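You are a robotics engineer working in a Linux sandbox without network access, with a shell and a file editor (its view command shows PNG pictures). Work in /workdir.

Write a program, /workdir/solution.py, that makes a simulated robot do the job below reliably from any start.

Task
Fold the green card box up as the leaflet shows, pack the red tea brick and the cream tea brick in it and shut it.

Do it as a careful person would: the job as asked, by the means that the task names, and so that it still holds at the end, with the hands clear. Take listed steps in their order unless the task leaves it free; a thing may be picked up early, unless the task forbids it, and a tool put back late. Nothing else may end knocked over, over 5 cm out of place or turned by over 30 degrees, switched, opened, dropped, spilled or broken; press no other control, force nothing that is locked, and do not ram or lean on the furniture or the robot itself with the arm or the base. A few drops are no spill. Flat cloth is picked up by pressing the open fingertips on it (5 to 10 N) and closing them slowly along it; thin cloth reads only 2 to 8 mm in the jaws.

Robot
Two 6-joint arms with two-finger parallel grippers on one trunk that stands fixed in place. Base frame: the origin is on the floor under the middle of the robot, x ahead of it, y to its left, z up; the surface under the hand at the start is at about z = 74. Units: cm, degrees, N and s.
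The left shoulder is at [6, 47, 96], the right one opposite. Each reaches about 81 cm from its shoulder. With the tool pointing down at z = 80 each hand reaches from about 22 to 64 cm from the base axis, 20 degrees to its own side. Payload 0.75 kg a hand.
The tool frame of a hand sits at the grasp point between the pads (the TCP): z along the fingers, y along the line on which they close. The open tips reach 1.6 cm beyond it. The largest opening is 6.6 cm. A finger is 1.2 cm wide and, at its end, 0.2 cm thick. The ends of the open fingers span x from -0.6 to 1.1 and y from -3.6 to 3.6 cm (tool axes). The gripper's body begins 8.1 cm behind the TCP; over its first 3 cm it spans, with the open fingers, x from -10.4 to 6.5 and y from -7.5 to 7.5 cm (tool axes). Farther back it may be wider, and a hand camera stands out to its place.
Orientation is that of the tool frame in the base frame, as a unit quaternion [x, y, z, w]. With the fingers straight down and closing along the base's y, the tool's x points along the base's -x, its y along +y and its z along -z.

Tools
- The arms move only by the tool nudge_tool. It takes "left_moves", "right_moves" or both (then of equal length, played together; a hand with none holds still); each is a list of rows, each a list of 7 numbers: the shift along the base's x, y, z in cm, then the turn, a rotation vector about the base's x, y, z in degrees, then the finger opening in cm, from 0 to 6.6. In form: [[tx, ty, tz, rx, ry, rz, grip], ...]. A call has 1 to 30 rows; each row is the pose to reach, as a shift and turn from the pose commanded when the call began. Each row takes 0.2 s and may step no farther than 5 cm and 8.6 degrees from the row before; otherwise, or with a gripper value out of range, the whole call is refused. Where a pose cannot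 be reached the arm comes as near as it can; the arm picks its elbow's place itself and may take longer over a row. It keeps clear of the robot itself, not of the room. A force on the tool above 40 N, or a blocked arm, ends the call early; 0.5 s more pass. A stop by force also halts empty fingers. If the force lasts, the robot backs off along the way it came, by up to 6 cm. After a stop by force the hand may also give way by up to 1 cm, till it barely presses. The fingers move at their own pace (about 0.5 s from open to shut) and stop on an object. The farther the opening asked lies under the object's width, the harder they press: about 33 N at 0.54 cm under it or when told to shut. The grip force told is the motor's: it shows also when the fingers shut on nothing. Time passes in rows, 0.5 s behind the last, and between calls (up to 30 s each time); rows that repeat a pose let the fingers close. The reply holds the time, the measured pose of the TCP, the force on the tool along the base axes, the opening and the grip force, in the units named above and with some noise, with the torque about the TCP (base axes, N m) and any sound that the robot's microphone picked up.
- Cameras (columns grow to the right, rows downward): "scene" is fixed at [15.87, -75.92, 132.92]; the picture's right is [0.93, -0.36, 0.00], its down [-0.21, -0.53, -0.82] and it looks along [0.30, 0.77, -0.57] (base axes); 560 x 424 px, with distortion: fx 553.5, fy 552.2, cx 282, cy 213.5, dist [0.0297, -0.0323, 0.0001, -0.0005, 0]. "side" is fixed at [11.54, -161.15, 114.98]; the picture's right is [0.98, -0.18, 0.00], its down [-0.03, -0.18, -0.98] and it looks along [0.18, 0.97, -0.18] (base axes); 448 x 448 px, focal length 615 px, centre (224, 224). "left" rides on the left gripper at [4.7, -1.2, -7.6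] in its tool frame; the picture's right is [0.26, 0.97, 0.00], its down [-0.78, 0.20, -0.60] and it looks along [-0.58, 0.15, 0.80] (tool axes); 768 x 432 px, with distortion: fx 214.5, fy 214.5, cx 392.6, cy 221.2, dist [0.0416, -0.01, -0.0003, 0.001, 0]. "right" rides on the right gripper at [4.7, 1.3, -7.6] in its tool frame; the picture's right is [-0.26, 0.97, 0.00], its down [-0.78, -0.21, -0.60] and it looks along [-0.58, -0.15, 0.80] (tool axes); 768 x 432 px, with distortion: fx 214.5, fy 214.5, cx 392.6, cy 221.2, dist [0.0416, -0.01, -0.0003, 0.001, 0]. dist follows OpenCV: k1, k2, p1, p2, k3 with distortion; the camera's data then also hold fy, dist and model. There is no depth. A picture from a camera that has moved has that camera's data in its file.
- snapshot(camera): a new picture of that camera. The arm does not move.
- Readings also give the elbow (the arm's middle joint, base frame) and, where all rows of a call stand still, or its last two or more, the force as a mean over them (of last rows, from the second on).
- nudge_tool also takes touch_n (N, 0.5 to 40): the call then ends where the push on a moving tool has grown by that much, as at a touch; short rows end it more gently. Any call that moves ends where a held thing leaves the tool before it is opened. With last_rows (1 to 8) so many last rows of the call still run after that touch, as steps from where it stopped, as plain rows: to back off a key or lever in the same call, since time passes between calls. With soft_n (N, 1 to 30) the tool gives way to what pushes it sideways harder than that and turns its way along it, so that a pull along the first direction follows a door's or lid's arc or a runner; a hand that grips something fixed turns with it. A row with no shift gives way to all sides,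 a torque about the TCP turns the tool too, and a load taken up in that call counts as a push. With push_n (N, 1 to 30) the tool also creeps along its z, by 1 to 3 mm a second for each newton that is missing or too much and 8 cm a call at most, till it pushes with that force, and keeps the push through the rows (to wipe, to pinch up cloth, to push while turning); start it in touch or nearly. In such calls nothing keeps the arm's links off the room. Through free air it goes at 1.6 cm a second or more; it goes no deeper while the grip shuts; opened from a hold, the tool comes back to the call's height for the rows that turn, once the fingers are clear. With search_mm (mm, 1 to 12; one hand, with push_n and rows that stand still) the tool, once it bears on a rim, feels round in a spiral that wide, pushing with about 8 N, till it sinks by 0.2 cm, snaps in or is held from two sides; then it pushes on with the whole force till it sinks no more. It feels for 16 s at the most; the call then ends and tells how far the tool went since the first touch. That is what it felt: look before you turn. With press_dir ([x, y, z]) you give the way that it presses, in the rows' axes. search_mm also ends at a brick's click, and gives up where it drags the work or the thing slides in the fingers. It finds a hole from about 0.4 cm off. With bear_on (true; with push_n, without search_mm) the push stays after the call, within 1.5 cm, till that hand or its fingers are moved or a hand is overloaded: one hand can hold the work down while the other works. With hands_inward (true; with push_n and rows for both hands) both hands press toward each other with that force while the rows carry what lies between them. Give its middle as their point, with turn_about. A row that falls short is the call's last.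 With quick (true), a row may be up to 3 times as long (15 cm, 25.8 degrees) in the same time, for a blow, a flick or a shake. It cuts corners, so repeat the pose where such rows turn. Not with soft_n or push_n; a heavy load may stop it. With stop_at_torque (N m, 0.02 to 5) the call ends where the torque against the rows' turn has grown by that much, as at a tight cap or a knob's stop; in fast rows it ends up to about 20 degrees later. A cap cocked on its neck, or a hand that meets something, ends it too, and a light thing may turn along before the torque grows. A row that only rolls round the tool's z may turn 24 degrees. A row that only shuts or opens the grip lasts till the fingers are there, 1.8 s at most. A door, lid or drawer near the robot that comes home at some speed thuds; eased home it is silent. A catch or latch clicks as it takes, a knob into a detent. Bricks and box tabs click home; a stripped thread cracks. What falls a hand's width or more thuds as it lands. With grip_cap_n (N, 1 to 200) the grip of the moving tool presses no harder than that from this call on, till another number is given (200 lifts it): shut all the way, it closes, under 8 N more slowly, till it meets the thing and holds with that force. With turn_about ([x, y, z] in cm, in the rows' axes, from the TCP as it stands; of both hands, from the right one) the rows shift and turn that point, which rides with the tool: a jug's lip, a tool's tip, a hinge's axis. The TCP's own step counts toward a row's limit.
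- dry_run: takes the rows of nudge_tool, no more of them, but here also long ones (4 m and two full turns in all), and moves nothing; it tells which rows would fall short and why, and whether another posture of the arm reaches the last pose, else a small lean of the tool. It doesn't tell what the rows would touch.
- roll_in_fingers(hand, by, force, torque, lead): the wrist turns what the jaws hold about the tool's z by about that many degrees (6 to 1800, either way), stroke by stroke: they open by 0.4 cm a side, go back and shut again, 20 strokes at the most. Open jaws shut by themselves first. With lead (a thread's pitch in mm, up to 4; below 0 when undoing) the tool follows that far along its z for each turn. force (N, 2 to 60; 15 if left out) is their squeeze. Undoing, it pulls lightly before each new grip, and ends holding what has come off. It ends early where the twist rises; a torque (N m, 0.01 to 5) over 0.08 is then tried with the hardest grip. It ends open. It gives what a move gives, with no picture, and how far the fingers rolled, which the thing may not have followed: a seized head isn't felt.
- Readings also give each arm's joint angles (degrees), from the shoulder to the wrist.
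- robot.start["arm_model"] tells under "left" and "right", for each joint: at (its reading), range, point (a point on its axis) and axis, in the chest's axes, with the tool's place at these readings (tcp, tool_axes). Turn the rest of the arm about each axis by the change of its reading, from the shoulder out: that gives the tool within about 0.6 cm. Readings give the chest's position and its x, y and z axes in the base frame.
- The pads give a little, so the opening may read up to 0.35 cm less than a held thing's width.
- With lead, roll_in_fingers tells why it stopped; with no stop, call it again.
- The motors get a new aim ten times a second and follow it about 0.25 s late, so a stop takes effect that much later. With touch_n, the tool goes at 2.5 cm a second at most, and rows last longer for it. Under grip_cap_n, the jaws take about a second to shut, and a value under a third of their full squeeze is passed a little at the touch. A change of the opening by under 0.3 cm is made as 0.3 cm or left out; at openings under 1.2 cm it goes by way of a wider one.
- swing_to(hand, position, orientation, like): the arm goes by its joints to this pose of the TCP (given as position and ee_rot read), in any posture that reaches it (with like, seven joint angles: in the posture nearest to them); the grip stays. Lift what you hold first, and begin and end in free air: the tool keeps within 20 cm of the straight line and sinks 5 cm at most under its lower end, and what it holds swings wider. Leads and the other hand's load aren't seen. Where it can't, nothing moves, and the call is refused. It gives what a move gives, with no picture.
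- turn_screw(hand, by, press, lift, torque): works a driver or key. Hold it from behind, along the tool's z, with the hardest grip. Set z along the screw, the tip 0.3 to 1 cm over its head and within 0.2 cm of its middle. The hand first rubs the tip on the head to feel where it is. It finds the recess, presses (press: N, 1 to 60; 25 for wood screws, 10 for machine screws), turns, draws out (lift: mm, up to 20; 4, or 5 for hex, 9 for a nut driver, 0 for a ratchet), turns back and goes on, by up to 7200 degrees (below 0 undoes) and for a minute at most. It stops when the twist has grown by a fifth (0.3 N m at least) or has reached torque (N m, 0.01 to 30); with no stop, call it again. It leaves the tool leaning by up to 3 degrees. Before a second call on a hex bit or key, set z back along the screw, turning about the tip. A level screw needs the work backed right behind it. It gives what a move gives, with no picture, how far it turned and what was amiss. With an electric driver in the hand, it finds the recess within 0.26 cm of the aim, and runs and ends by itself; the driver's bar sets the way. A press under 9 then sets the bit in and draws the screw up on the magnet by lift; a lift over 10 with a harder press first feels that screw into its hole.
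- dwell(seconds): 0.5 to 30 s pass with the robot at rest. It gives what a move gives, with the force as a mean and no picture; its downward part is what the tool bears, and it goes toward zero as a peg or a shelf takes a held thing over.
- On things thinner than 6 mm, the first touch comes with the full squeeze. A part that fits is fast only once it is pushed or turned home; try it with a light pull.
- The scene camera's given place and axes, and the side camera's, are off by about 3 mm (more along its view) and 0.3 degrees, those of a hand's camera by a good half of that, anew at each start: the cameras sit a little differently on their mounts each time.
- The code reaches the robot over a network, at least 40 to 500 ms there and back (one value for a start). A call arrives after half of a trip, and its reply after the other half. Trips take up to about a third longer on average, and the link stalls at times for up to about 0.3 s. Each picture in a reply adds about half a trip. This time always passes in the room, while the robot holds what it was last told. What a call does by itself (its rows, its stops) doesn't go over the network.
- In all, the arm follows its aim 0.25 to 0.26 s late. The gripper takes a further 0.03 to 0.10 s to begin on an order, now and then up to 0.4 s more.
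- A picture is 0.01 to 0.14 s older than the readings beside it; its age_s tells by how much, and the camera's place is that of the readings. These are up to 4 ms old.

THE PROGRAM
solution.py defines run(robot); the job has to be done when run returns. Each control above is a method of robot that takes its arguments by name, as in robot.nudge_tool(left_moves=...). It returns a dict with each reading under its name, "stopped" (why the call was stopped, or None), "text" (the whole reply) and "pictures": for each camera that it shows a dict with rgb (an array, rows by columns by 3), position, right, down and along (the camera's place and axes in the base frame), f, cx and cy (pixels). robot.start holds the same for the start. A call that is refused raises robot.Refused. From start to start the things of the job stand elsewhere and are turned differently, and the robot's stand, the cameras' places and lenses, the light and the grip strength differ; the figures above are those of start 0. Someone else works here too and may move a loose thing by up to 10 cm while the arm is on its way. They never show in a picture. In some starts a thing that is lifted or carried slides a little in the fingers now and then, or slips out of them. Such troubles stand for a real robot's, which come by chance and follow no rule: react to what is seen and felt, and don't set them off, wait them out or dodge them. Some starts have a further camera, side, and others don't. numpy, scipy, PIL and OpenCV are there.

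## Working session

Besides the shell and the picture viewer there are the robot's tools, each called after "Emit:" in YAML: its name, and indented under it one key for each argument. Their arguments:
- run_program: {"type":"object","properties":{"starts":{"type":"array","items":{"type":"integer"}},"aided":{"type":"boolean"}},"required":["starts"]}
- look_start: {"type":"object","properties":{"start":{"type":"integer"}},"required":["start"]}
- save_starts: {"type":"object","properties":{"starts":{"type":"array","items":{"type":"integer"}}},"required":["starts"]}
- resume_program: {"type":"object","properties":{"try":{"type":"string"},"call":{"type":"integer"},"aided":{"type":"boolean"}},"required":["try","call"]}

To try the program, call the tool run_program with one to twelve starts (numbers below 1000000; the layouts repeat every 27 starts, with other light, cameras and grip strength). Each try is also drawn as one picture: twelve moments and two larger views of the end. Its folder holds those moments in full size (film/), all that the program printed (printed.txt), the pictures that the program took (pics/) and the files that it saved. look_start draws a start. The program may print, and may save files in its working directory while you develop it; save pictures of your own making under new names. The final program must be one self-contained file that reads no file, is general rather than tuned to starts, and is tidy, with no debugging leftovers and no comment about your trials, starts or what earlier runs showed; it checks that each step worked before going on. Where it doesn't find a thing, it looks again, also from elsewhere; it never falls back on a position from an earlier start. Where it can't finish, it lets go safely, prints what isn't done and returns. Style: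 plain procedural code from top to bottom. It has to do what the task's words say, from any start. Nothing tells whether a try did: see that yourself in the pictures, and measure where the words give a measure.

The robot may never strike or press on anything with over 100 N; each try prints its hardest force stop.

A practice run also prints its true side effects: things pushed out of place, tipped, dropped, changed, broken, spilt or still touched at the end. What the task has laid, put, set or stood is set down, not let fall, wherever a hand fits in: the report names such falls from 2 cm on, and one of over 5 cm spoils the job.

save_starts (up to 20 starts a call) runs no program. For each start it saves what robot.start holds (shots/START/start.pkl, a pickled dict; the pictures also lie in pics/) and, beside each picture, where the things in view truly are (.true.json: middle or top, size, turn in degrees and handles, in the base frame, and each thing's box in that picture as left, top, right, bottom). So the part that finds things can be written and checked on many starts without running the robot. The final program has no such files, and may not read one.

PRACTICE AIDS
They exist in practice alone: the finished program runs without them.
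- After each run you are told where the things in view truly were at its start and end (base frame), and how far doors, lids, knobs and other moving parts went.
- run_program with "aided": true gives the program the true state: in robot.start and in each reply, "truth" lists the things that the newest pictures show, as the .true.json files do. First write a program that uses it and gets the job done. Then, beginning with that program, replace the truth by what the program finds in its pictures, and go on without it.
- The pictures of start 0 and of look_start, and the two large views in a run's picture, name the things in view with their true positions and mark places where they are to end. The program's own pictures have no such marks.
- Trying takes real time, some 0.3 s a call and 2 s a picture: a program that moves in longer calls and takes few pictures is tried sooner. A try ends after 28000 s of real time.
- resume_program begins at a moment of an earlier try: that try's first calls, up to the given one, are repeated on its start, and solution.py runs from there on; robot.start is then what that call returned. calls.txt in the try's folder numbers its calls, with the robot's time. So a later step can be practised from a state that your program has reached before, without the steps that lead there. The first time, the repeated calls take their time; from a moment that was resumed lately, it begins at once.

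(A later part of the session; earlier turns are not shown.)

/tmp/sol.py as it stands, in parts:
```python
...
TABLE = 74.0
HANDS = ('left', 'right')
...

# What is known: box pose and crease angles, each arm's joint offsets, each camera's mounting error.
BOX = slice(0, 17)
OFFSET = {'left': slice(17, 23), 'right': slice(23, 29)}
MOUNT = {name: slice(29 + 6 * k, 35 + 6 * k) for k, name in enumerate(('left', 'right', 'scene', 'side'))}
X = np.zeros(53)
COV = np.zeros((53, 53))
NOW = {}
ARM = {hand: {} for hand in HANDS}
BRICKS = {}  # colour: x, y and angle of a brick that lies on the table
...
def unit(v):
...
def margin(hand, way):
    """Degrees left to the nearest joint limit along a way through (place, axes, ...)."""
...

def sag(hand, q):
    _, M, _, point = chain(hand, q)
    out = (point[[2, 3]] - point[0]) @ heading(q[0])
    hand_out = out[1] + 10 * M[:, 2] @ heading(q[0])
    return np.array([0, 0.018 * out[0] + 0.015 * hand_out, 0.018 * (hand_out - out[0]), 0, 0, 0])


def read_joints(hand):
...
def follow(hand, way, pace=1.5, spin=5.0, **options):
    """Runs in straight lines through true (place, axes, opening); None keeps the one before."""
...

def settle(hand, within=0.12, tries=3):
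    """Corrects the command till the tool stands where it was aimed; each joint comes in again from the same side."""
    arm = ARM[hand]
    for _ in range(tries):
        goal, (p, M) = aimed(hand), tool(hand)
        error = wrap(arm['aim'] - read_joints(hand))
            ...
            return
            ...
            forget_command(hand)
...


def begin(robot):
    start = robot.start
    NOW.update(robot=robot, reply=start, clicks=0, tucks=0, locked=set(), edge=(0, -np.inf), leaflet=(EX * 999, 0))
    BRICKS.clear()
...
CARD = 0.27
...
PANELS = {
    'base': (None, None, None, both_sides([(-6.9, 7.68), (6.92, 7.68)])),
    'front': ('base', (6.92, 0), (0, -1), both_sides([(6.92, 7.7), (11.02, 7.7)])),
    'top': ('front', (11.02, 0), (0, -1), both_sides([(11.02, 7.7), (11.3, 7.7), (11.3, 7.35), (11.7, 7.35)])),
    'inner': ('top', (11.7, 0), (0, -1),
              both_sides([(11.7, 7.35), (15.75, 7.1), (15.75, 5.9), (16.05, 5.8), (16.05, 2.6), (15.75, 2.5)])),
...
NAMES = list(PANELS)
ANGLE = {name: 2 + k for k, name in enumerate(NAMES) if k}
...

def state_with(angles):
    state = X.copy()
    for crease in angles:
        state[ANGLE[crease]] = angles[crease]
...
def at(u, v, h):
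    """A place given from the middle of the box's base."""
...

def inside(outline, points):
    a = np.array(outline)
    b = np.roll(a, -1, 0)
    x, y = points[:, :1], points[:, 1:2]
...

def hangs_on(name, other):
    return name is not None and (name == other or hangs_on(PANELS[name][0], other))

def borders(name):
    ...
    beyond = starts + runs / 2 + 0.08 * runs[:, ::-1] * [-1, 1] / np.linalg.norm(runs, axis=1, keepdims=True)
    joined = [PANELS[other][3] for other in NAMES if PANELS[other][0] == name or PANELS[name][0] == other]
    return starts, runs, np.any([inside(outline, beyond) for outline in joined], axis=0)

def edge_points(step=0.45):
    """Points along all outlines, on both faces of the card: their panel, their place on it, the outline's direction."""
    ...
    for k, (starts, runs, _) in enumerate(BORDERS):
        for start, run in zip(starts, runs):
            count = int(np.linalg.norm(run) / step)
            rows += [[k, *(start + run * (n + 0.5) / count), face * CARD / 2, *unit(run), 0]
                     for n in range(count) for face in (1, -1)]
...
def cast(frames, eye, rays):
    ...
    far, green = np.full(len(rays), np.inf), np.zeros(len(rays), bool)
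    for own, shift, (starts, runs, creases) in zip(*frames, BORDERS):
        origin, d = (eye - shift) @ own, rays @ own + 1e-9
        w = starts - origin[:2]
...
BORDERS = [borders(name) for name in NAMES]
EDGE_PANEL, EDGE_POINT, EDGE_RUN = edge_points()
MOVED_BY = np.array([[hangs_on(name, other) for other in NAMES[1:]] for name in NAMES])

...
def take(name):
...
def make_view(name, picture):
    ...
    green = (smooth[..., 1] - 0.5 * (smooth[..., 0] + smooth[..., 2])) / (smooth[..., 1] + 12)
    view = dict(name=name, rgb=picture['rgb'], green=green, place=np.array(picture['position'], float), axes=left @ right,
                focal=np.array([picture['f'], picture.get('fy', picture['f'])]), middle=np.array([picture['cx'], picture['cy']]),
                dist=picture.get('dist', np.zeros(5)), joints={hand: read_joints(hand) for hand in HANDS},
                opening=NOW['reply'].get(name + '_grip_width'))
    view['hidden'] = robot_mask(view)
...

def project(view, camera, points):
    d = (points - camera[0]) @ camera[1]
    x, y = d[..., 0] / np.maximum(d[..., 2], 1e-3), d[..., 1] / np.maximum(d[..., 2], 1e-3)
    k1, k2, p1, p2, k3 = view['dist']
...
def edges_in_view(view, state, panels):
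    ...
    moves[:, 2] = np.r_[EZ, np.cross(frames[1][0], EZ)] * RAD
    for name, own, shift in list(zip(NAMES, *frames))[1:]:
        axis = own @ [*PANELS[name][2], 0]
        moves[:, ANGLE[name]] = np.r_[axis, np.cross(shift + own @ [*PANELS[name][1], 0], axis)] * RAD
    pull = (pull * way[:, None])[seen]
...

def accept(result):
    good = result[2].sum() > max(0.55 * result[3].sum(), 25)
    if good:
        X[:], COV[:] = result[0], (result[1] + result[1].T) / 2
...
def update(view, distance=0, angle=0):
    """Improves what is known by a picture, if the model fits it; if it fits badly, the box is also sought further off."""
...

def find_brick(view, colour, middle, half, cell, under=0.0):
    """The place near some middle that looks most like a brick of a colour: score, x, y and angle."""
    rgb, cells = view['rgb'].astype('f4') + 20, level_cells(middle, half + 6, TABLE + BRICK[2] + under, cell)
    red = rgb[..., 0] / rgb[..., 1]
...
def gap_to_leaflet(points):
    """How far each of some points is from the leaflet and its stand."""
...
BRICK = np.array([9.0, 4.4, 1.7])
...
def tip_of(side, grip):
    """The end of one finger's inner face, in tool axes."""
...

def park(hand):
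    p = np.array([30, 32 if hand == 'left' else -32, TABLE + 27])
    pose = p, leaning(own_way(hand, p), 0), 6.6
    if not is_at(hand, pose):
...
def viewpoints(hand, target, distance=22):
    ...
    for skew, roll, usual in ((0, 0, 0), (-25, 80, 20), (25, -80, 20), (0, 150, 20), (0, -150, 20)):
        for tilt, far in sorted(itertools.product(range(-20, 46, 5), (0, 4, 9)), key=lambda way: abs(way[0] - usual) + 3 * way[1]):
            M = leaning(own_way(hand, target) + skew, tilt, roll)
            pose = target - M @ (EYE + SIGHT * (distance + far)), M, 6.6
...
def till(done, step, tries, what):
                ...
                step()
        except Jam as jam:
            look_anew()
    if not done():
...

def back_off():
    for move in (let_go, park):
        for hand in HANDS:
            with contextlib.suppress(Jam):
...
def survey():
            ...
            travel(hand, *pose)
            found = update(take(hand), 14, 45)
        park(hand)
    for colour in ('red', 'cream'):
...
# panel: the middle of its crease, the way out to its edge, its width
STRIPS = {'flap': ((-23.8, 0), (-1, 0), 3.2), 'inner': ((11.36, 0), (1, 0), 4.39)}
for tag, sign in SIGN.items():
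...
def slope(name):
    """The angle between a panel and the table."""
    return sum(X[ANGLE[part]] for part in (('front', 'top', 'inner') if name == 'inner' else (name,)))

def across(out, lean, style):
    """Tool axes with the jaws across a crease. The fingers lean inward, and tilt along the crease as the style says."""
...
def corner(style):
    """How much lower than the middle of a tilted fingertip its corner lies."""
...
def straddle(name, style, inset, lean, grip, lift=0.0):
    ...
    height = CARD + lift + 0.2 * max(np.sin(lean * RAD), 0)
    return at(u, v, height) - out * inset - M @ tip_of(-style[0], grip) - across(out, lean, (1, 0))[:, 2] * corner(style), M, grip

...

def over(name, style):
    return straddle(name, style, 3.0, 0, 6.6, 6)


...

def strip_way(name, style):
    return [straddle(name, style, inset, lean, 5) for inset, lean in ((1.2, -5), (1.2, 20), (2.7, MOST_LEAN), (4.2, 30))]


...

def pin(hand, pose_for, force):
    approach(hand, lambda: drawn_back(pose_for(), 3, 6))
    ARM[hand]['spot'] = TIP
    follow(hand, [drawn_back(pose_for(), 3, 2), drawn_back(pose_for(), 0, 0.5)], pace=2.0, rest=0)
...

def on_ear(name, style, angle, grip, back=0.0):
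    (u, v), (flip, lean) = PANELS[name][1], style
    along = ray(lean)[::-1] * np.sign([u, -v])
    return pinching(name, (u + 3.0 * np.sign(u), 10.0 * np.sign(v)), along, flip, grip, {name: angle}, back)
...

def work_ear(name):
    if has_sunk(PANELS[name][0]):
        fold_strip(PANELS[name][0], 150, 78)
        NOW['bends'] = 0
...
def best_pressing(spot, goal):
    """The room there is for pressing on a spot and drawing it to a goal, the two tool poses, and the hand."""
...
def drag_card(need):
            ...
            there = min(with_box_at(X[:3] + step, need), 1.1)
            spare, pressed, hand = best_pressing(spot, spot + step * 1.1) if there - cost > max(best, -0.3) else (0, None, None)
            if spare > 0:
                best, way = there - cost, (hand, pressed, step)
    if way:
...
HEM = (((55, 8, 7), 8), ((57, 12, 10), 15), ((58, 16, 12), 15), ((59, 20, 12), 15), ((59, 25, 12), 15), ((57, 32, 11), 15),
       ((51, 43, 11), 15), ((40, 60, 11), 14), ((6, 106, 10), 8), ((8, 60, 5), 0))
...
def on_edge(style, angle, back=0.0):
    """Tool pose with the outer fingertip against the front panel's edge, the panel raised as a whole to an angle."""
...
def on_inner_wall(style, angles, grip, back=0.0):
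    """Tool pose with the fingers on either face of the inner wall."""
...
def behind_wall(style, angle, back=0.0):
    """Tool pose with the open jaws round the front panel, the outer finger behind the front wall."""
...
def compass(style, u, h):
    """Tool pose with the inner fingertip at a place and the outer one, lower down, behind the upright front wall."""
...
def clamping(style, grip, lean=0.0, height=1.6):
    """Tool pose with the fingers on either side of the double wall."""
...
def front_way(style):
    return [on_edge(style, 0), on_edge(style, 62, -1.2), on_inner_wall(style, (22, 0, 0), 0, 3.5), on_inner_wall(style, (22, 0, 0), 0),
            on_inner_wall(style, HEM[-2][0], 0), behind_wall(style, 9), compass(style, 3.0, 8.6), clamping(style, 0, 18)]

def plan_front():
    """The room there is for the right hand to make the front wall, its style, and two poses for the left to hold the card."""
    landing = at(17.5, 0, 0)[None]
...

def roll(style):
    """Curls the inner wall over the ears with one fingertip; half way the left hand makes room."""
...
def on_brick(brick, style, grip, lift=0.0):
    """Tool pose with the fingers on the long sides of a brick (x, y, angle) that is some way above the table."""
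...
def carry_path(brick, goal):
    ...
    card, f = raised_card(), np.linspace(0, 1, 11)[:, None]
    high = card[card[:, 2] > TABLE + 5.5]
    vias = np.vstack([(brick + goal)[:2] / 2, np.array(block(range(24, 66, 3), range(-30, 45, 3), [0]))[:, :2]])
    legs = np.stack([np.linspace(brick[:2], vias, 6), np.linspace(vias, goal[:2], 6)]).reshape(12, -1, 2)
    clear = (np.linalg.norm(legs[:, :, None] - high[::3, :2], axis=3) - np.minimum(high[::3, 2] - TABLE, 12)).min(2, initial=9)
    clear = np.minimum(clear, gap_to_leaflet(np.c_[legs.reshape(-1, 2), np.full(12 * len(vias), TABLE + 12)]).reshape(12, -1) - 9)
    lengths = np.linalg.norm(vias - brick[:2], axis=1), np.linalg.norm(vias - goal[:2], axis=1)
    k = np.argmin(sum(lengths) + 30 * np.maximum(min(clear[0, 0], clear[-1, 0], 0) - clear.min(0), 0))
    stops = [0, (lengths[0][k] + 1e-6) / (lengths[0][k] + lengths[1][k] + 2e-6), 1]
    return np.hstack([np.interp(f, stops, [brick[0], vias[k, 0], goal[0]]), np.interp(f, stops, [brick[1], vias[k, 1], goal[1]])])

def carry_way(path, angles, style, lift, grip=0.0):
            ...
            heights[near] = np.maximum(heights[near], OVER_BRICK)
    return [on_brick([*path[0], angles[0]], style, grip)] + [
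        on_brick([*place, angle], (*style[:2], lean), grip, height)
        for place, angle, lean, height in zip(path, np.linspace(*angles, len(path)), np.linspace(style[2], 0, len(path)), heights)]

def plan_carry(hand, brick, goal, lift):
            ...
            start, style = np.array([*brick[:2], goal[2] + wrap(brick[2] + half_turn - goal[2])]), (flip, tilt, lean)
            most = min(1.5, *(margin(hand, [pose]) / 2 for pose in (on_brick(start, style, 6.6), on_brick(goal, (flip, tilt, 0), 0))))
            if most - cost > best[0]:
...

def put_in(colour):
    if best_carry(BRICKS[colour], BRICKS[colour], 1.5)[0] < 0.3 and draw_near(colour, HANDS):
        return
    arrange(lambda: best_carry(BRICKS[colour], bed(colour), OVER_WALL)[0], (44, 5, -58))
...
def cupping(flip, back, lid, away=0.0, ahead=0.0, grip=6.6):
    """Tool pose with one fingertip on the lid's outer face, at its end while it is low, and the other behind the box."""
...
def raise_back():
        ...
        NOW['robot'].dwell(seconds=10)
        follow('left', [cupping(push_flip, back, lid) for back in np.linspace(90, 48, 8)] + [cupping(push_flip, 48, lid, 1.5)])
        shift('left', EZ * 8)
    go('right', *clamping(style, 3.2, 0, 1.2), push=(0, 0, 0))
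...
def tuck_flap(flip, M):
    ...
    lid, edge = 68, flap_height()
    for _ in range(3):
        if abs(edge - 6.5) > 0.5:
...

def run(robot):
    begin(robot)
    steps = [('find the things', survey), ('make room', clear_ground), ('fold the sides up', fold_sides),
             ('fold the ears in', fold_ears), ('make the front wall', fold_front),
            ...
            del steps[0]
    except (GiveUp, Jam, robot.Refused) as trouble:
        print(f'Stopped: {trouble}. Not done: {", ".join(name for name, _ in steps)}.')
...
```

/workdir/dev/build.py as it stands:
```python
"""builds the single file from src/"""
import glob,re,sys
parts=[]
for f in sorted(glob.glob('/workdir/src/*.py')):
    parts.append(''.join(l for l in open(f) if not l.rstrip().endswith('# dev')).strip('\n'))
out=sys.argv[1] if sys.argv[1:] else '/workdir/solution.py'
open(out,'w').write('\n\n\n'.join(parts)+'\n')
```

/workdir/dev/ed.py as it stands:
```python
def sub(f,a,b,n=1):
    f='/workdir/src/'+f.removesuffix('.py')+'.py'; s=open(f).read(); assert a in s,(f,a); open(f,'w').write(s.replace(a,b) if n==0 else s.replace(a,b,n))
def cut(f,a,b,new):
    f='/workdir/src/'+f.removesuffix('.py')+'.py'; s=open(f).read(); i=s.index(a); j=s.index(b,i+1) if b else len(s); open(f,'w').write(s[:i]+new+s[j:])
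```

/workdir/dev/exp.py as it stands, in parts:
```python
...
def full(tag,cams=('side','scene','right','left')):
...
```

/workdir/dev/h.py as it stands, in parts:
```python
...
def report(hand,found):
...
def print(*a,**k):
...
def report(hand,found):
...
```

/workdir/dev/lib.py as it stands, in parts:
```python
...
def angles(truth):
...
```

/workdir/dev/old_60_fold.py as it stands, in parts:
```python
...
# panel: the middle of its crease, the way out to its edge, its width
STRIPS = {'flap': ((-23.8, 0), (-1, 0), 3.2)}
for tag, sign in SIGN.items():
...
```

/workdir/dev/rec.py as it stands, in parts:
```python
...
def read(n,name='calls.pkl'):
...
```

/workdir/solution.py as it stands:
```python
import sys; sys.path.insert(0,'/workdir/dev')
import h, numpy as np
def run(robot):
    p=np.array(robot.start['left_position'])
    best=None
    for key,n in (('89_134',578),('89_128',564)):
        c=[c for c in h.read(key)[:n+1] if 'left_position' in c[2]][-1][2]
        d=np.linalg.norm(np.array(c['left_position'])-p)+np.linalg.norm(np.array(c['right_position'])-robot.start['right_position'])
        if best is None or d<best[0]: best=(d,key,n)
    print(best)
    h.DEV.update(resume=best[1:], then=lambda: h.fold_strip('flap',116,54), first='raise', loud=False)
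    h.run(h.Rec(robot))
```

```bash
cd /workdir && cp -r src dev/src_v9 && python3 - <<'E'
import sys,re; sys.path.insert(0,'dev')
from ed import sub,cut
sub('10_base',"BOX = slice(0, 17)\n","")
sub('10_base',"# What is known: box pose and crease angles, each arm's joint offsets, each camera's mounting error.",
 "# What is known, with its covariance: the box's x, y and heading, the angles of its 14 creases,\n# each arm's joint offsets, and each camera's mounting error.")
sub('10_base',"NOW = {}\nARM = {hand: {} for hand in HANDS}","NOW = {}  # the robot, its last reply, and notes on the work in hand\nARM = {hand: {} for hand in HANDS}  # what each arm has been told")
sub('20_arm',"def settle(hand, within=0.12, tries=3):","def settle(hand, within=0.12):")
sub('20_arm',"for _ in range(tries):","for _ in range(3):")
sub('20_arm',"def sag(hand, q):\n",'def sag(hand, q):\n    """How far the joints yield under the arm\'s own weight."""\n')
sub('20_arm',"def begin(robot):\n",'def begin(robot):\n    """Starts afresh from the first readings."""\n')
sub('30_box',"def state_with(angles):\n",'def state_with(angles):\n    """What is known, with some creases at other angles."""\n')
sub('30_box',"def inside(outline, points):\n",'def inside(outline, points):\n    """Which of some points lie within an outline."""\n')
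sub('30_box',"def edge_points(step=0.45):","def edge_points():")
sub('30_box',"int(np.linalg.norm(run) / step)","int(np.linalg.norm(piece) / 0.45)")
sub('30_box',"for start, run in zip(starts, runs):","for start, piece in zip(starts, runs):")
sub('30_box',"*(start + run * (n + 0.5) / count), face * CARD / 2, *unit(run), 0]","*(start + piece * (n + 0.5) / count), face * CARD / 2, *unit(piece), 0]")
sub('30_box',"""def hangs_on(name, other):
    return name is not None and (name == other or hangs_on(PANELS[name][0], other))""","""def hangs_on(name, root):
    return name is not None and (name == root or hangs_on(PANELS[name][0], root))""")
sub('30_box',"[PANELS[other][3] for other in NAMES if PANELS[other][0] == name or PANELS[name][0] == other]","[PANELS[part][3] for part in NAMES if PANELS[part][0] == name or PANELS[name][0] == part]")
sub('30_box',"[[hangs_on(name, other) for other in NAMES[1:]]","[[hangs_on(name, root) for root in NAMES[1:]]")
sub('30_box',"for own, shift, (starts, runs, creases) in zip(*frames, BORDERS):\n        origin, d = (eye - shift)","for own, place, (starts, runs, creases) in zip(*frames, BORDERS):\n        origin, d = (eye - place)")
# seeing
s=open('src/40_see.py').read()
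s=re.sub(r'\bslope\b','gradient',s); s=re.sub(r'\brun\b','course',s); s=s.replace('own, shift in list','own, place in list').replace('np.cross(shift + own','np.cross(place + own')
open('src/40_see.py','w').write(s)
sub('40_see',"""    view = dict(name=name, rgb=picture['rgb'], green=green, place=np.array(picture['position'], float), axes=left @ right,
                focal=np.array([picture['f'], picture.get('fy', picture['f'])]), middle=np.array([picture['cx'], picture['cy']]),
                dist=picture.get('dist', np.zeros(5)), joints={hand: read_joints(hand) for hand in HANDS},
                opening=NOW['reply'].get(name + '_grip_width'))""",
"""    view = dict(name=name, rgb=picture['rgb'], green=green, place=np.array(picture['position'], float),
                axes=left @ right, focal=np.array([picture['f'], picture.get('fy', picture['f'])]),
                middle=np.array([picture['cx'], picture['cy']]), dist=picture.get('dist', np.zeros(5)),
                joints={hand: read_joints(hand) for hand in HANDS}, opening=NOW['reply'].get(name + '_grip_width'))""")
sub('40_see',"def project(view, camera, points):\n",'def project(view, camera, points):\n    """The pixels at which some points show."""\n')
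sub('40_see',"def accept(result):\n",'def accept(result):\n    """Takes a fit over as what is known, if enough of its edges were met."""\n')
sub('42_find',"def find_brick(view, colour, middle, half, cell, under=0.0):","def find_brick(view, colour, middle, half, cell):")
sub('42_find',"TABLE + BRICK[2] + under","TABLE + BRICK[2]")
sub('50_moves',"""        for tilt, far in sorted(itertools.product(range(-20, 46, 5), (0, 4, 9)), key=lambda way: abs(way[0] - usual) + 3 * way[1]):""",
"""        for tilt, far in sorted(itertools.product(range(-20, 46, 5), (0, 4, 9)),
                                key=lambda way: abs(way[0] - usual) + 3 * way[1]):""")
sub('50_moves',"def park(hand):\n",'def park(hand):\n    """Takes a hand up and to its own side, out of the way."""\n')
sub('50_moves',"def back_off():\n",'def back_off():\n    """Both hands let go and get clear."""\n')
sub('50_moves',"""        except Jam as jam:
            print('JAM', NOW['robot'].n, what, jam)  # dev""","""        except Jam:
            print('JAM', NOW['robot'].n, what, sys.exc_info()[1])  # dev""")
sub('50_moves',"""            found = update(take(hand), 14, 45)
            report(hand, found)  # dev""","""            update(take(hand), 14, 45)
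            report(hand, True)  # dev""")
sub('60_fold',"STRIPS = {'flap': ((-23.8, 0), (-1, 0), 3.2), 'inner': ((11.36, 0), (1, 0), 4.39)}","STRIPS = {'flap': ((-23.8, 0), (-1, 0), 3.2)}")
sub('60_fold',"    return sum(X[ANGLE[part]] for part in (('front', 'top', 'inner') if name == 'inner' else (name,)))","    return X[ANGLE[name]]")
sub('60_fold',"""    return at(u, v, height) - out * inset - M @ tip_of(-style[0], grip) - across(out, lean, (1, 0))[:, 2] * corner(style), M, grip""",
"""    tip = at(u, v, height) - out * inset - across(out, lean, (1, 0))[:, 2] * corner(style)
    return tip - M @ tip_of(-style[0], grip), M, grip""")
sub('60_fold',"def over(name, style):\n",'def over(name, style):\n    """Tool pose in free air over a crease."""\n')
sub('60_fold',"def strip_way(name, style):\n",'def strip_way(name, style):\n    """The main poses that folding a panel up goes through."""\n')
sub('62_ears',"def pin(hand, pose_for, force):\n",'def pin(hand, pose_for, force):\n    """Holds the card down with a hand\'s fingertips."""\n')
sub('62_ears',"def work_ear(name):\n",'def work_ear(name):\n    """One hand holds the card down while the other folds an ear in."""\n')
sub('62_ears',"def on_ear(name, style, angle, grip, back=0.0):\n",'def on_ear(name, style, angle, grip, back=0.0):\n    """Tool pose with the fingers on either face of an ear, from above."""\n')
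sub('65_carry',"""            spare, pressed, hand = best_pressing(spot, spot + step * 1.1) if there - cost > max(best, -0.3) else (0, None, None)
            if spare > 0:
                best, way = there - cost, (hand, pressed, step)""","""            if there - cost > max(best, -0.3):
                spare, pressed, hand = best_pressing(spot, spot + step * 1.1)
                if spare > 0:
                    best, way = there - cost, (hand, pressed, step)""")
sub('70_front',"""    return [on_edge(style, 0), on_edge(style, 62, -1.2), on_inner_wall(style, (22, 0, 0), 0, 3.5), on_inner_wall(style, (22, 0, 0), 0),
            on_inner_wall(style, HEM[-2][0], 0), behind_wall(style, 9), compass(style, 3.0, 8.6), clamping(style, 0, 18)]""",
'''    """The main poses that making the front wall goes through."""
    return [on_edge(style, 0), on_edge(style, 62, -1.2), on_inner_wall(style, (22, 0, 0), 0, 3.5),
            on_inner_wall(style, (22, 0, 0), 0), on_inner_wall(style, HEM[-2][0], 0), behind_wall(style, 9),
            compass(style, 3.0, 8.6), clamping(style, 0, 18)]''')
sub('70_front',"The room there is for the right hand to make the front wall, its style, and two poses for the left to hold the card.","The room the right hand has to make the front wall, its style, and two poses for the left to hold the card.")
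sub('75_bricks',"""    clear = np.minimum(clear, gap_to_leaflet(np.c_[legs.reshape(-1, 2), np.full(12 * len(vias), TABLE + 12)]).reshape(12, -1) - 9)
""","""    wrists = np.c_[legs.reshape(-1, 2), np.full(12 * len(vias), TABLE + 12)]
    clear = np.minimum(clear, gap_to_leaflet(wrists).reshape(12, -1) - 9)
""")
sub('75_bricks',"""    clear = (np.linalg.norm(legs[:, :, None] - high[::3, :2], axis=3) - np.minimum(high[::3, 2] - TABLE, 12)).min(2, initial=9)""",
"""    clear = (np.linalg.norm(legs[:, :, None] - high[:, :2], axis=3) - np.minimum(high[:, 2] - TABLE, 12)).min(2, initial=9)""")
sub('75_bricks',"    high = card[card[:, 2] > TABLE + 5.5]\n","    high = card[card[:, 2] > TABLE + 5.5][::3]\n")
sub('75_bricks',"""    return np.hstack([np.interp(f, stops, [brick[0], vias[k, 0], goal[0]]), np.interp(f, stops, [brick[1], vias[k, 1], goal[1]])])""",
"""    return np.hstack([np.interp(f, stops, [brick[n], vias[k, n], goal[n]]) for n in (0, 1)])""")
sub('75_bricks',"""    return [on_brick([*path[0], angles[0]], style, grip)] + [
        on_brick([*place, angle], (*style[:2], lean), grip, height)
        for place, angle, lean, height in zip(path, np.linspace(*angles, len(path)), np.linspace(style[2], 0, len(path)), heights)]""",
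"""    steps = zip(path, np.linspace(*angles, len(path)), np.linspace(style[2], 0, len(path)), heights)
    return [on_brick([*path[0], angles[0]], style, grip)] + [
        on_brick([*place, angle], (*style[:2], lean), grip, height) for place, angle, lean, height in steps]""")
sub('75_bricks',"""            most = min(1.5, *(margin(hand, [pose]) / 2 for pose in (on_brick(start, style, 6.6), on_brick(goal, (flip, tilt, 0), 0))))""",
"""            ends = on_brick(start, style, 6.6), on_brick(goal, (flip, tilt, 0), 0)
            most = min(1.5, *(margin(hand, [pose]) / 2 for pose in ends))""")
sub('75_bricks',"def put_in(colour):\n",'def put_in(colour):\n    """Brings a brick and the box within one hand\'s reach, and sets the brick in."""\n')
sub('80_lid',"""        follow('left', [cupping(push_flip, back, lid) for back in np.linspace(90, 48, 8)] + [cupping(push_flip, 48, lid, 1.5)])""",
"""        follow('left', [cupping(push_flip, back, lid) for back in np.linspace(90, 48, 8)]
               + [cupping(push_flip, 48, lid, 1.5)])""")
sub('70_front',"def roll(style):","def roll_over(style):"); sub('70_front',"        roll(style)","        roll_over(style)")
sub('90_run',"def run(robot):\n",'def run(robot):\n    """Goes through the leaflet\'s steps; each one checks that it has worked."""\n')
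sub('90_run',"except (GiveUp, Jam, robot.Refused) as trouble:","except (GiveUp, Jam, robot.Refused, np.linalg.LinAlgError) as trouble:")
E
grep -n "BOX\b" dev/h.py src/*.py; python3 dev/build.py /tmp/sol.py && python3 dev/lint.py /tmp/sol.py 125; diff <(cat dev/src_v9/40_see.py) src/40_see.py | head -70
```

```text
unused top []
2286 lines; long: []
no doc []
17,20c17,20
<     view = dict(name=name, rgb=picture['rgb'], green=green, place=np.array(picture['position'], float), axes=left @ right,
<                 focal=np.array([picture['f'], picture.get('fy', picture['f'])]), middle=np.array([picture['cx'], picture['cy']]),
<                 dist=picture.get('dist', np.zeros(5)), joints={hand: read_joints(hand) for hand in HANDS},
<                 opening=NOW['reply'].get(name + '_grip_width'))
---
>     view = dict(name=name, rgb=picture['rgb'], green=green, place=np.array(picture['position'], float),
>                 axes=left @ right, focal=np.array([picture['f'], picture.get('fy', picture['f'])]),
>                 middle=np.array([picture['cx'], picture['cy']]), dist=picture.get('dist', np.zeros(5)),
>                 joints={hand: read_joints(hand) for hand in HANDS}, opening=NOW['reply'].get(name + '_grip_width'))
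42a43
>     """The pixels at which some points show."""
106,108c107,109
<     rays, run = points - camera[0], np.einsum('nij,nj->ni', frames[0][panel], EDGE_RUN[index])
<     slope = (project(view, camera, points[:, None] + 0.01 * np.eye(3)) - pixels[:, None]) / 0.01
<     normal = np.einsum('ni,nij->nj', run, slope)[:, ::-1] * [-1, 1]
---
>     rays, course = points - camera[0], np.einsum('nij,nj->ni', frames[0][panel], EDGE_RUN[index])
>     gradient = (project(view, camera, points[:, None] + 0.01 * np.eye(3)) - pixels[:, None]) / 0.01
>     normal = np.einsum('ni,nij->nj', course, gradient)[:, ::-1] * [-1, 1]
110c111
<     pull = np.einsum('nij,nj->ni', slope, normal)
---
>     pull = np.einsum('nij,nj->ni', gradient, normal)
122c123
<     for name, own, shift in list(zip(NAMES, *frames))[1:]:
---
>     for name, own, place in list(zip(NAMES, *frames))[1:]:
124c125
<         moves[:, ANGLE[name]] = np.r_[axis, np.cross(shift + own @ [*PANELS[name][1], 0], axis)] * RAD
---
>         moves[:, ANGLE[name]] = np.r_[axis, np.cross(place + own @ [*PANELS[name][1], 0], axis)] * RAD
216a218
>     """Takes a fit over as what is known, if enough of its edges were met."""
245c247
<     run = np.vstack([np.diff(ends, axis=0) * side + 0 * f for ends, side in zip(corners, (1, -1))]).reshape(-1, 3) @ M.T
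---
>     course = np.vstack([np.diff(ends, axis=0) * side + 0 * f for ends, side in zip(corners, (1, -1))]).reshape(-1, 3) @ M.T
250,251c252,253
<         slope = (project(view, camera, points[:, None] + 0.01 * np.eye(3)) - pixels[:, None]) / 0.01
<         normal = np.einsum('ni,nij->nj', run, slope)[:, ::-1] * [-1, 1]
---
>         gradient = (project(view, camera, points[:, None] + 0.01 * np.eye(3)) - pixels[:, None]) / 0.01
>         normal = np.einsum('ni,nij->nj', course, gradient)[:, ::-1] * [-1, 1]
253c255
<         pull, change = np.einsum('nij,nj->ni', slope, normal), np.zeros((len(points), len(X)))
---
>         pull, change = np.einsum('nij,nj->ni', gradient, normal), np.zeros((len(points), len(X)))
```

```bash
cd /workdir && python3 - <<'E'
import sys,re; sys.path.insert(0,'dev')
from ed import sub,cut
sub('50_moves',"""        except Jam:
            print('JAM', NOW['robot'].n, what, sys.exc_info()[1])  # dev""","""        except Jam as jam:
            print('JAM', NOW['robot'].n, what)  # dev
            print(f'Looking again: {jam}.')""")
E
python3 dev/build.py && python3 dev/lint.py solution.py 125 && python3 -c "import solution" && cp solution.py dev/built_v10.py && cp -r src dev/src_v10
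```

```text
unused top []
2287 lines; long: []
no doc []
```

Emit:
run_program:
  starts: [162,164,165,167,168,170,171,172,173,175,176,178]

```text
start 162: the program ran to its end; ended at 1469 s after 722 calls; force stops 0; side effects: none; picture: runs/093_start162/film.png
truly, at the start (base frame, cm): green card box middle [45.2, 8.4, 74.1], turned 165.0 degrees; tea brick middle [38.1, -31.0, 74.8], turned -2.0 degrees; green card box inside top [45.1, 8.3, 74.3], turned 165.0 degrees; tea brick middle [57.0, -30.6, 74.8], turned 46.0 degrees; green card box lid flap middle [38.5, -16.1, 74.1], turned to 0.0 degrees (shut 90.0, open 0.0); green card box right back ear middle [33.5, 2.4, 74.1], turned to 0.0 degrees (shut 90.0, open 0.0); green card box right side middle [35.8, 11.0, 74.1], turned to 0.0 degrees (shut 90.0, open 0.0); green card box right lid wing middle [32.1, -6.3, 74.1], turned to 0.0 degrees (shut 90.0, open 0.0); green card box lid middle [40.6, -8.4, 74.1], turned to 0.0 degrees (shut 90.0, open 0.0); green card box back wall middle [42.8, -0.2, 74.1], turned to -0.0 degrees (shut 90.0, open 0.0); green card box right front ear middle [38.3, 19.8, 74.1], turned to -0.0 degrees (shut 90.0, open 0.0); green card box left lid wing middle [48.9, -10.9, 74.1], turned to 0.0 degrees (shut 90.0, open 0.0); green card box front wall middle [47.6, 17.1, 74.1], turned to -0.0 degrees (shut 90.0, open 0.0); green card box wall top middle [48.2, 19.4, 74.1], turned to -0.0 degrees (shut 90.0, open 0.0); green card box left back ear middle [52.2, -2.7, 74.1], turned to 0.0 degrees (shut 90.0, open 0.0); green card box inner wall middle [48.8, 21.7, 74.1], turned to 0.0 degrees (shut 90.0, open 0.0)
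truly, at the end (base frame, cm): green card box middle [44.3, 5.7, 74.1], turned 20.0 degrees; tea brick middle [43.0, 9.4, 75.1], turned 18.0 degrees; green card box inside top [44.2, 5.9, 74.3], turned 20.0 degrees; tea brick middle [44.8, 3.8, 75.1], turned 19.0 degrees; green card box left back ear middle [37.0, 10.1, 76.2], turned to 89.3 degrees (shut 90.0, open 0.0); green card box back wall middle [41.9, 12.3, 76.2], turned to 86.9 degrees (shut 90.0, open 0.0); green card box right back ear middle [47.1, 13.7, 76.2], turned to 89.3 degrees (shut 90.0, open 0.0); green card box lid middle [44.0, 6.4, 78.2], turned to 93.5 degrees (shut 90.0, open 0.0); green card box left lid wing middle [37.5, 3.7, 76.7], turned to 94.1 degrees (shut 90.0, open 0.0); green card box left side middle [37.1, 3.1, 76.2], turned to 89.6 degrees (shut 90.0, open 0.0); green card box right lid wing middle [50.9, 8.6, 76.7], turned to 91.0 degrees (shut 90.0, open 0.0); green card box right side middle [51.5, 8.3, 76.2], turned to 89.6 degrees (shut 90.0, open 0.0); green card box left front ear middle [41.7, -2.2, 76.2], turned to 89.5 degrees (shut 90.0, open 0.0); green card box wall top middle [46.5, -0.5, 78.3], turned to 81.7 degrees (shut 90.0, open 0.0); green card box lid flap middle [46.2, 0.3, 76.5], turned to 85.9 degrees (shut 90.0, open 0.0); green card box front wall middle [46.6, -0.8, 76.2], turned to 89.3 degrees (shut 90.0, open 0.0)
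truly, parts that move: green card box lid flap turns from 90 (shut) to 0 (open) degrees: 0 at the start, 0 to 123.8 on the way, 85.9 at the end; green card box right back ear turns from 90 (shut) to 0 (open) degrees: 0 at the start, -5.3 to 145.8 on the way, 89.3 at the end; green card box right side turns from 90 (shut) to 0 (open) degrees: 0 at the start, 0 to 136.9 on the way, 89.6 at the end; green card box right lid wing turns from 90 (shut) to 0 (open) degrees: 0 at the start, 0 to 153.4 on the way, 91 at the end; green card box lid turns from 90 (shut) to 0 (open) degrees: 0 at the start, -0.3 to 93.7 on the way, 93.5 at the end; green card box back wall turns from 90 (shut) to 0 (open) degrees: -0 at the start, -0.9 to 90.7 on the way, 86.9 at the end; green card box right front ear turns from 90 (shut) to 0 (open) degrees: -0 at the start, -5.3 to 144.5 on the way, 89.5 at the end; green card box left lid wing turns from 90 (shut) to 0 (open) degrees: 0 at the start, 0 to 158 on the way, 94.1 at the end

start 164: the program ran to its end; ended at 1734 s after 687 calls; force stops 1, the hardest at 40 N; side effects: none; picture: runs/093_start164/film.png
truly, at the start (base frame, cm): green card box middle [48.4, 7.5, 74.1], turned 147.0 degrees; tea brick middle [39.5, -33.4, 74.8], turned 170.0 degrees; green card box inside top [48.3, 7.3, 74.3], turned 147.0 degrees; tea brick middle [60.9, -26.8, 74.8], turned -7.0 degrees; green card box lid flap middle [34.4, -13.8, 74.1], turned to 0.0 degrees (shut 90.0, open 0.0); green card box right back ear middle [35.4, 5.4, 74.1], turned to 0.0 degrees (shut 90.0, open 0.0); green card box right lid wing middle [31.4, -2.5, 74.1], turned to 0.0 degrees (shut 90.0, open 0.0); green card box left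 lid wing middle [46.0, -12.1, 74.1], turned to 0.0 degrees (shut 90.0, open 0.0); green card box right side middle [40.3, 12.8, 74.1], turned to 0.0 degrees (shut 90.0, open 0.0); green card box lid middle [38.8, -7.1, 74.1], turned to 0.0 degrees (shut 90.0, open 0.0); green card box back wall middle [43.5, 0.0, 74.1], turned to -0.0 degrees (shut 90.0, open 0.0); green card box right front ear middle [45.3, 20.4, 74.1], turned to -0.0 degrees (shut 90.0, open 0.0); green card box left back ear middle [51.6, -5.3, 74.1], turned to 0.0 degrees (shut 90.0, open 0.0); green card box front wall middle [53.3, 15.0, 74.1], turned to -0.0 degrees (shut 90.0, open 0.0); green card box left side middle [56.5, 2.1, 74.1], turned to 0.0 degrees (shut 90.0, open 0.0); green card box wall top middle [54.7, 17.0, 74.1], turned to -0.0 degrees (shut 90.0, open 0.0)
truly, at the end (base frame, cm): green card box middle [43.3, 6.6, 74.1], turned 19.0 degrees; tea brick middle [42.3, 10.6, 75.1], turned -161.0 degrees; green card box inside top [43.2, 6.8, 74.3], turned 19.0 degrees; tea brick middle [44.0, 5.0, 75.1], turned 20.0 degrees; green card box left back ear middle [36.1, 11.1, 76.2], turned to 89.3 degrees (shut 90.0, open 0.0); green card box back wall middle [40.9, 13.3, 76.2], turned to 87.0 degrees (shut 90.0, open 0.0); green card box right back ear middle [46.1, 14.6, 76.2], turned to 89.3 degrees (shut 90.0, open 0.0); green card box lid middle [43.0, 7.3, 78.1], turned to 94.3 degrees (shut 90.0, open 0.0); green card box left lid wing middle [36.4, 4.7, 76.6], turned to 91.5 degrees (shut 90.0, open 0.0); green card box left side middle [36.0, 4.1, 76.2], turned to 89.6 degrees (shut 90.0, open 0.0); green card box right lid wing middle [49.8, 9.5, 76.6], turned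 to 93.5 degrees (shut 90.0, open 0.0); green card box right side middle [50.5, 9.2, 76.2], turned to 89.6 degrees (shut 90.0, open 0.0); green card box left front ear middle [40.7, -1.3, 76.2], turned to 89.5 degrees (shut 90.0, open 0.0); green card box wall top middle [45.5, 0.4, 78.3], turned to 81.5 degrees (shut 90.0, open 0.0); green card box lid flap middle [45.2, 1.2, 76.3], turned to 85.2 degrees (shut 90.0, open 0.0); green card box inner wall middle [45.3, 0.8, 76.3], turned to 97.4 degrees (shut 90.0, open 0.0)
truly, parts that move: green card box lid flap turns from 90 (shut) to 0 (open) degrees: 0 at the start, 0 to 122.5 on the way, 85.2 at the end; green card box right back ear turns from 90 (shut) to 0 (open) degrees: 0 at the start, -8.5 to 147.2 on the way, 89.3 at the end; green card box right lid wing turns from 90 (shut) to 0 (open) degrees: 0 at the start, 0 to 158 on the way, 93.5 at the end; green card box left lid wing turns from 90 (shut) to 0 (open) degrees: 0 at the start, 0 to 154.8 on the way, 91.5 at the end; green card box right side turns from 90 (shut) to 0 (open) degrees: 0 at the start, 0 to 138.4 on the way, 89.6 at the end; green card box lid turns from 90 (shut) to 0 (open) degrees: 0 at the start, -0.1 to 94.5 on the way, 94.3 at the end; green card box back wall turns from 90 (shut) to 0 (open) degrees: -0 at the start, -0.4 to 90.7 on the way, 87 at the end; green card box right front ear turns from 90 (shut) to 0 (open) degrees: -0 at the start, -8.5 to 145.1 on the way, 89.5 at the end
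Looking again: stopped in row 5 (left hand): the force on the tool passed its limit at 40 N (the readings are from after the stop); the commanded pose is now the measured one.

start 165: the program ran to its end; ended at 1717 s after 731 calls; force stops 0; side effects: none; picture: runs/093_start165/film.png
truly, at the start (base frame, cm): green card box middle [45.7, 4.0, 74.1], turned -22.0 degrees; tea brick middle [48.5, -24.6, 74.8], turned 149.0 degrees; green card box inside top [45.8, 4.1, 74.3], turned -22.0 degrees; tea brick middle [63.7, -20.3, 74.8], turned -175.0 degrees; green card box left side middle [36.7, 7.6, 74.1], turned to 0.0 degrees (shut 90.0, open 0.0); green card box left front ear middle [33.3, -0.8, 74.1], turned to -0.0 degrees (shut 90.0, open 0.0); green card box left back ear middle [40.1, 15.9, 74.1], turned to 0.0 degrees (shut 90.0, open 0.0); green card box front wall middle [42.3, -4.3, 74.1], turned to -0.0 degrees (shut 90.0, open 0.0); green card box back wall middle [49.1, 12.3, 74.1], turned to -0.0 degrees (shut 90.0, open 0.0); green card box wall top middle [41.4, -6.6, 74.1], turned to -0.0 degrees (shut 90.0, open 0.0); green card box left lid wing middle [44.3, 23.6, 74.1], turned to 0.0 degrees (shut 90.0, open 0.0); green card box inner wall middle [40.5, -8.7, 74.1], turned to 0.0 degrees (shut 90.0, open 0.0); green card box lid middle [52.3, 20.1, 74.1], turned to 0.0 degrees (shut 90.0, open 0.0); green card box right side middle [54.7, 0.3, 74.1], turned to 0.0 degrees (shut 90.0, open 0.0); green card box right front ear middle [51.2, -8.2, 74.1], turned to -0.0 degrees (shut 90.0, open 0.0); green card box right back ear middle [58.1, 8.5, 74.1], turned to 0.0 degrees (shut 90.0, open 0.0)
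truly, at the end (base frame, cm): green card box middle [43.0, 6.8, 74.1], turned 21.0 degrees; tea brick middle [41.5, 10.4, 75.1], turned -162.0 degrees; green card box inside top [43.0, 7.0, 74.3], turned 21.0 degrees; tea brick middle [43.2, 5.0, 75.1], turned -161.0 degrees; green card box back wall middle [40.6, 13.4, 76.2], turned to 87.0 degrees (shut 90.0, open 0.0); green card box left back ear middle [35.7, 11.1, 76.2], turned to 89.3 degrees (shut 90.0, open 0.0); green card box right back ear middle [45.7, 14.9, 76.2], turned to 89.3 degrees (shut 90.0, open 0.0); green card box lid middle [42.8, 7.5, 78.2], turned to 93.8 degrees (shut 90.0, open 0.0); green card box left lid wing middle [36.2, 4.7, 76.6], turned to 92.1 degrees (shut 90.0, open 0.0); green card box left side middle [35.9, 4.1, 76.2], turned to 89.7 degrees (shut 90.0, open 0.0); green card box right lid wing middle [49.5, 9.7, 76.6], turned to 95.1 degrees (shut 90.0, open 0.0); green card box right side middle [50.2, 9.5, 76.2], turned to 89.7 degrees (shut 90.0, open 0.0); green card box left front ear middle [40.6, -1.2, 76.2], turned to 89.5 degrees (shut 90.0, open 0.0); green card box wall top middle [45.4, 0.6, 78.3], turned to 82.2 degrees (shut 90.0, open 0.0); green card box lid flap middle [45.1, 1.4, 76.5], turned to 85.6 degrees (shut 90.0, open 0.0); green card box inner wall middle [45.2, 1.0, 76.3], turned to 96.8 degrees (shut 90.0, open 0.0)
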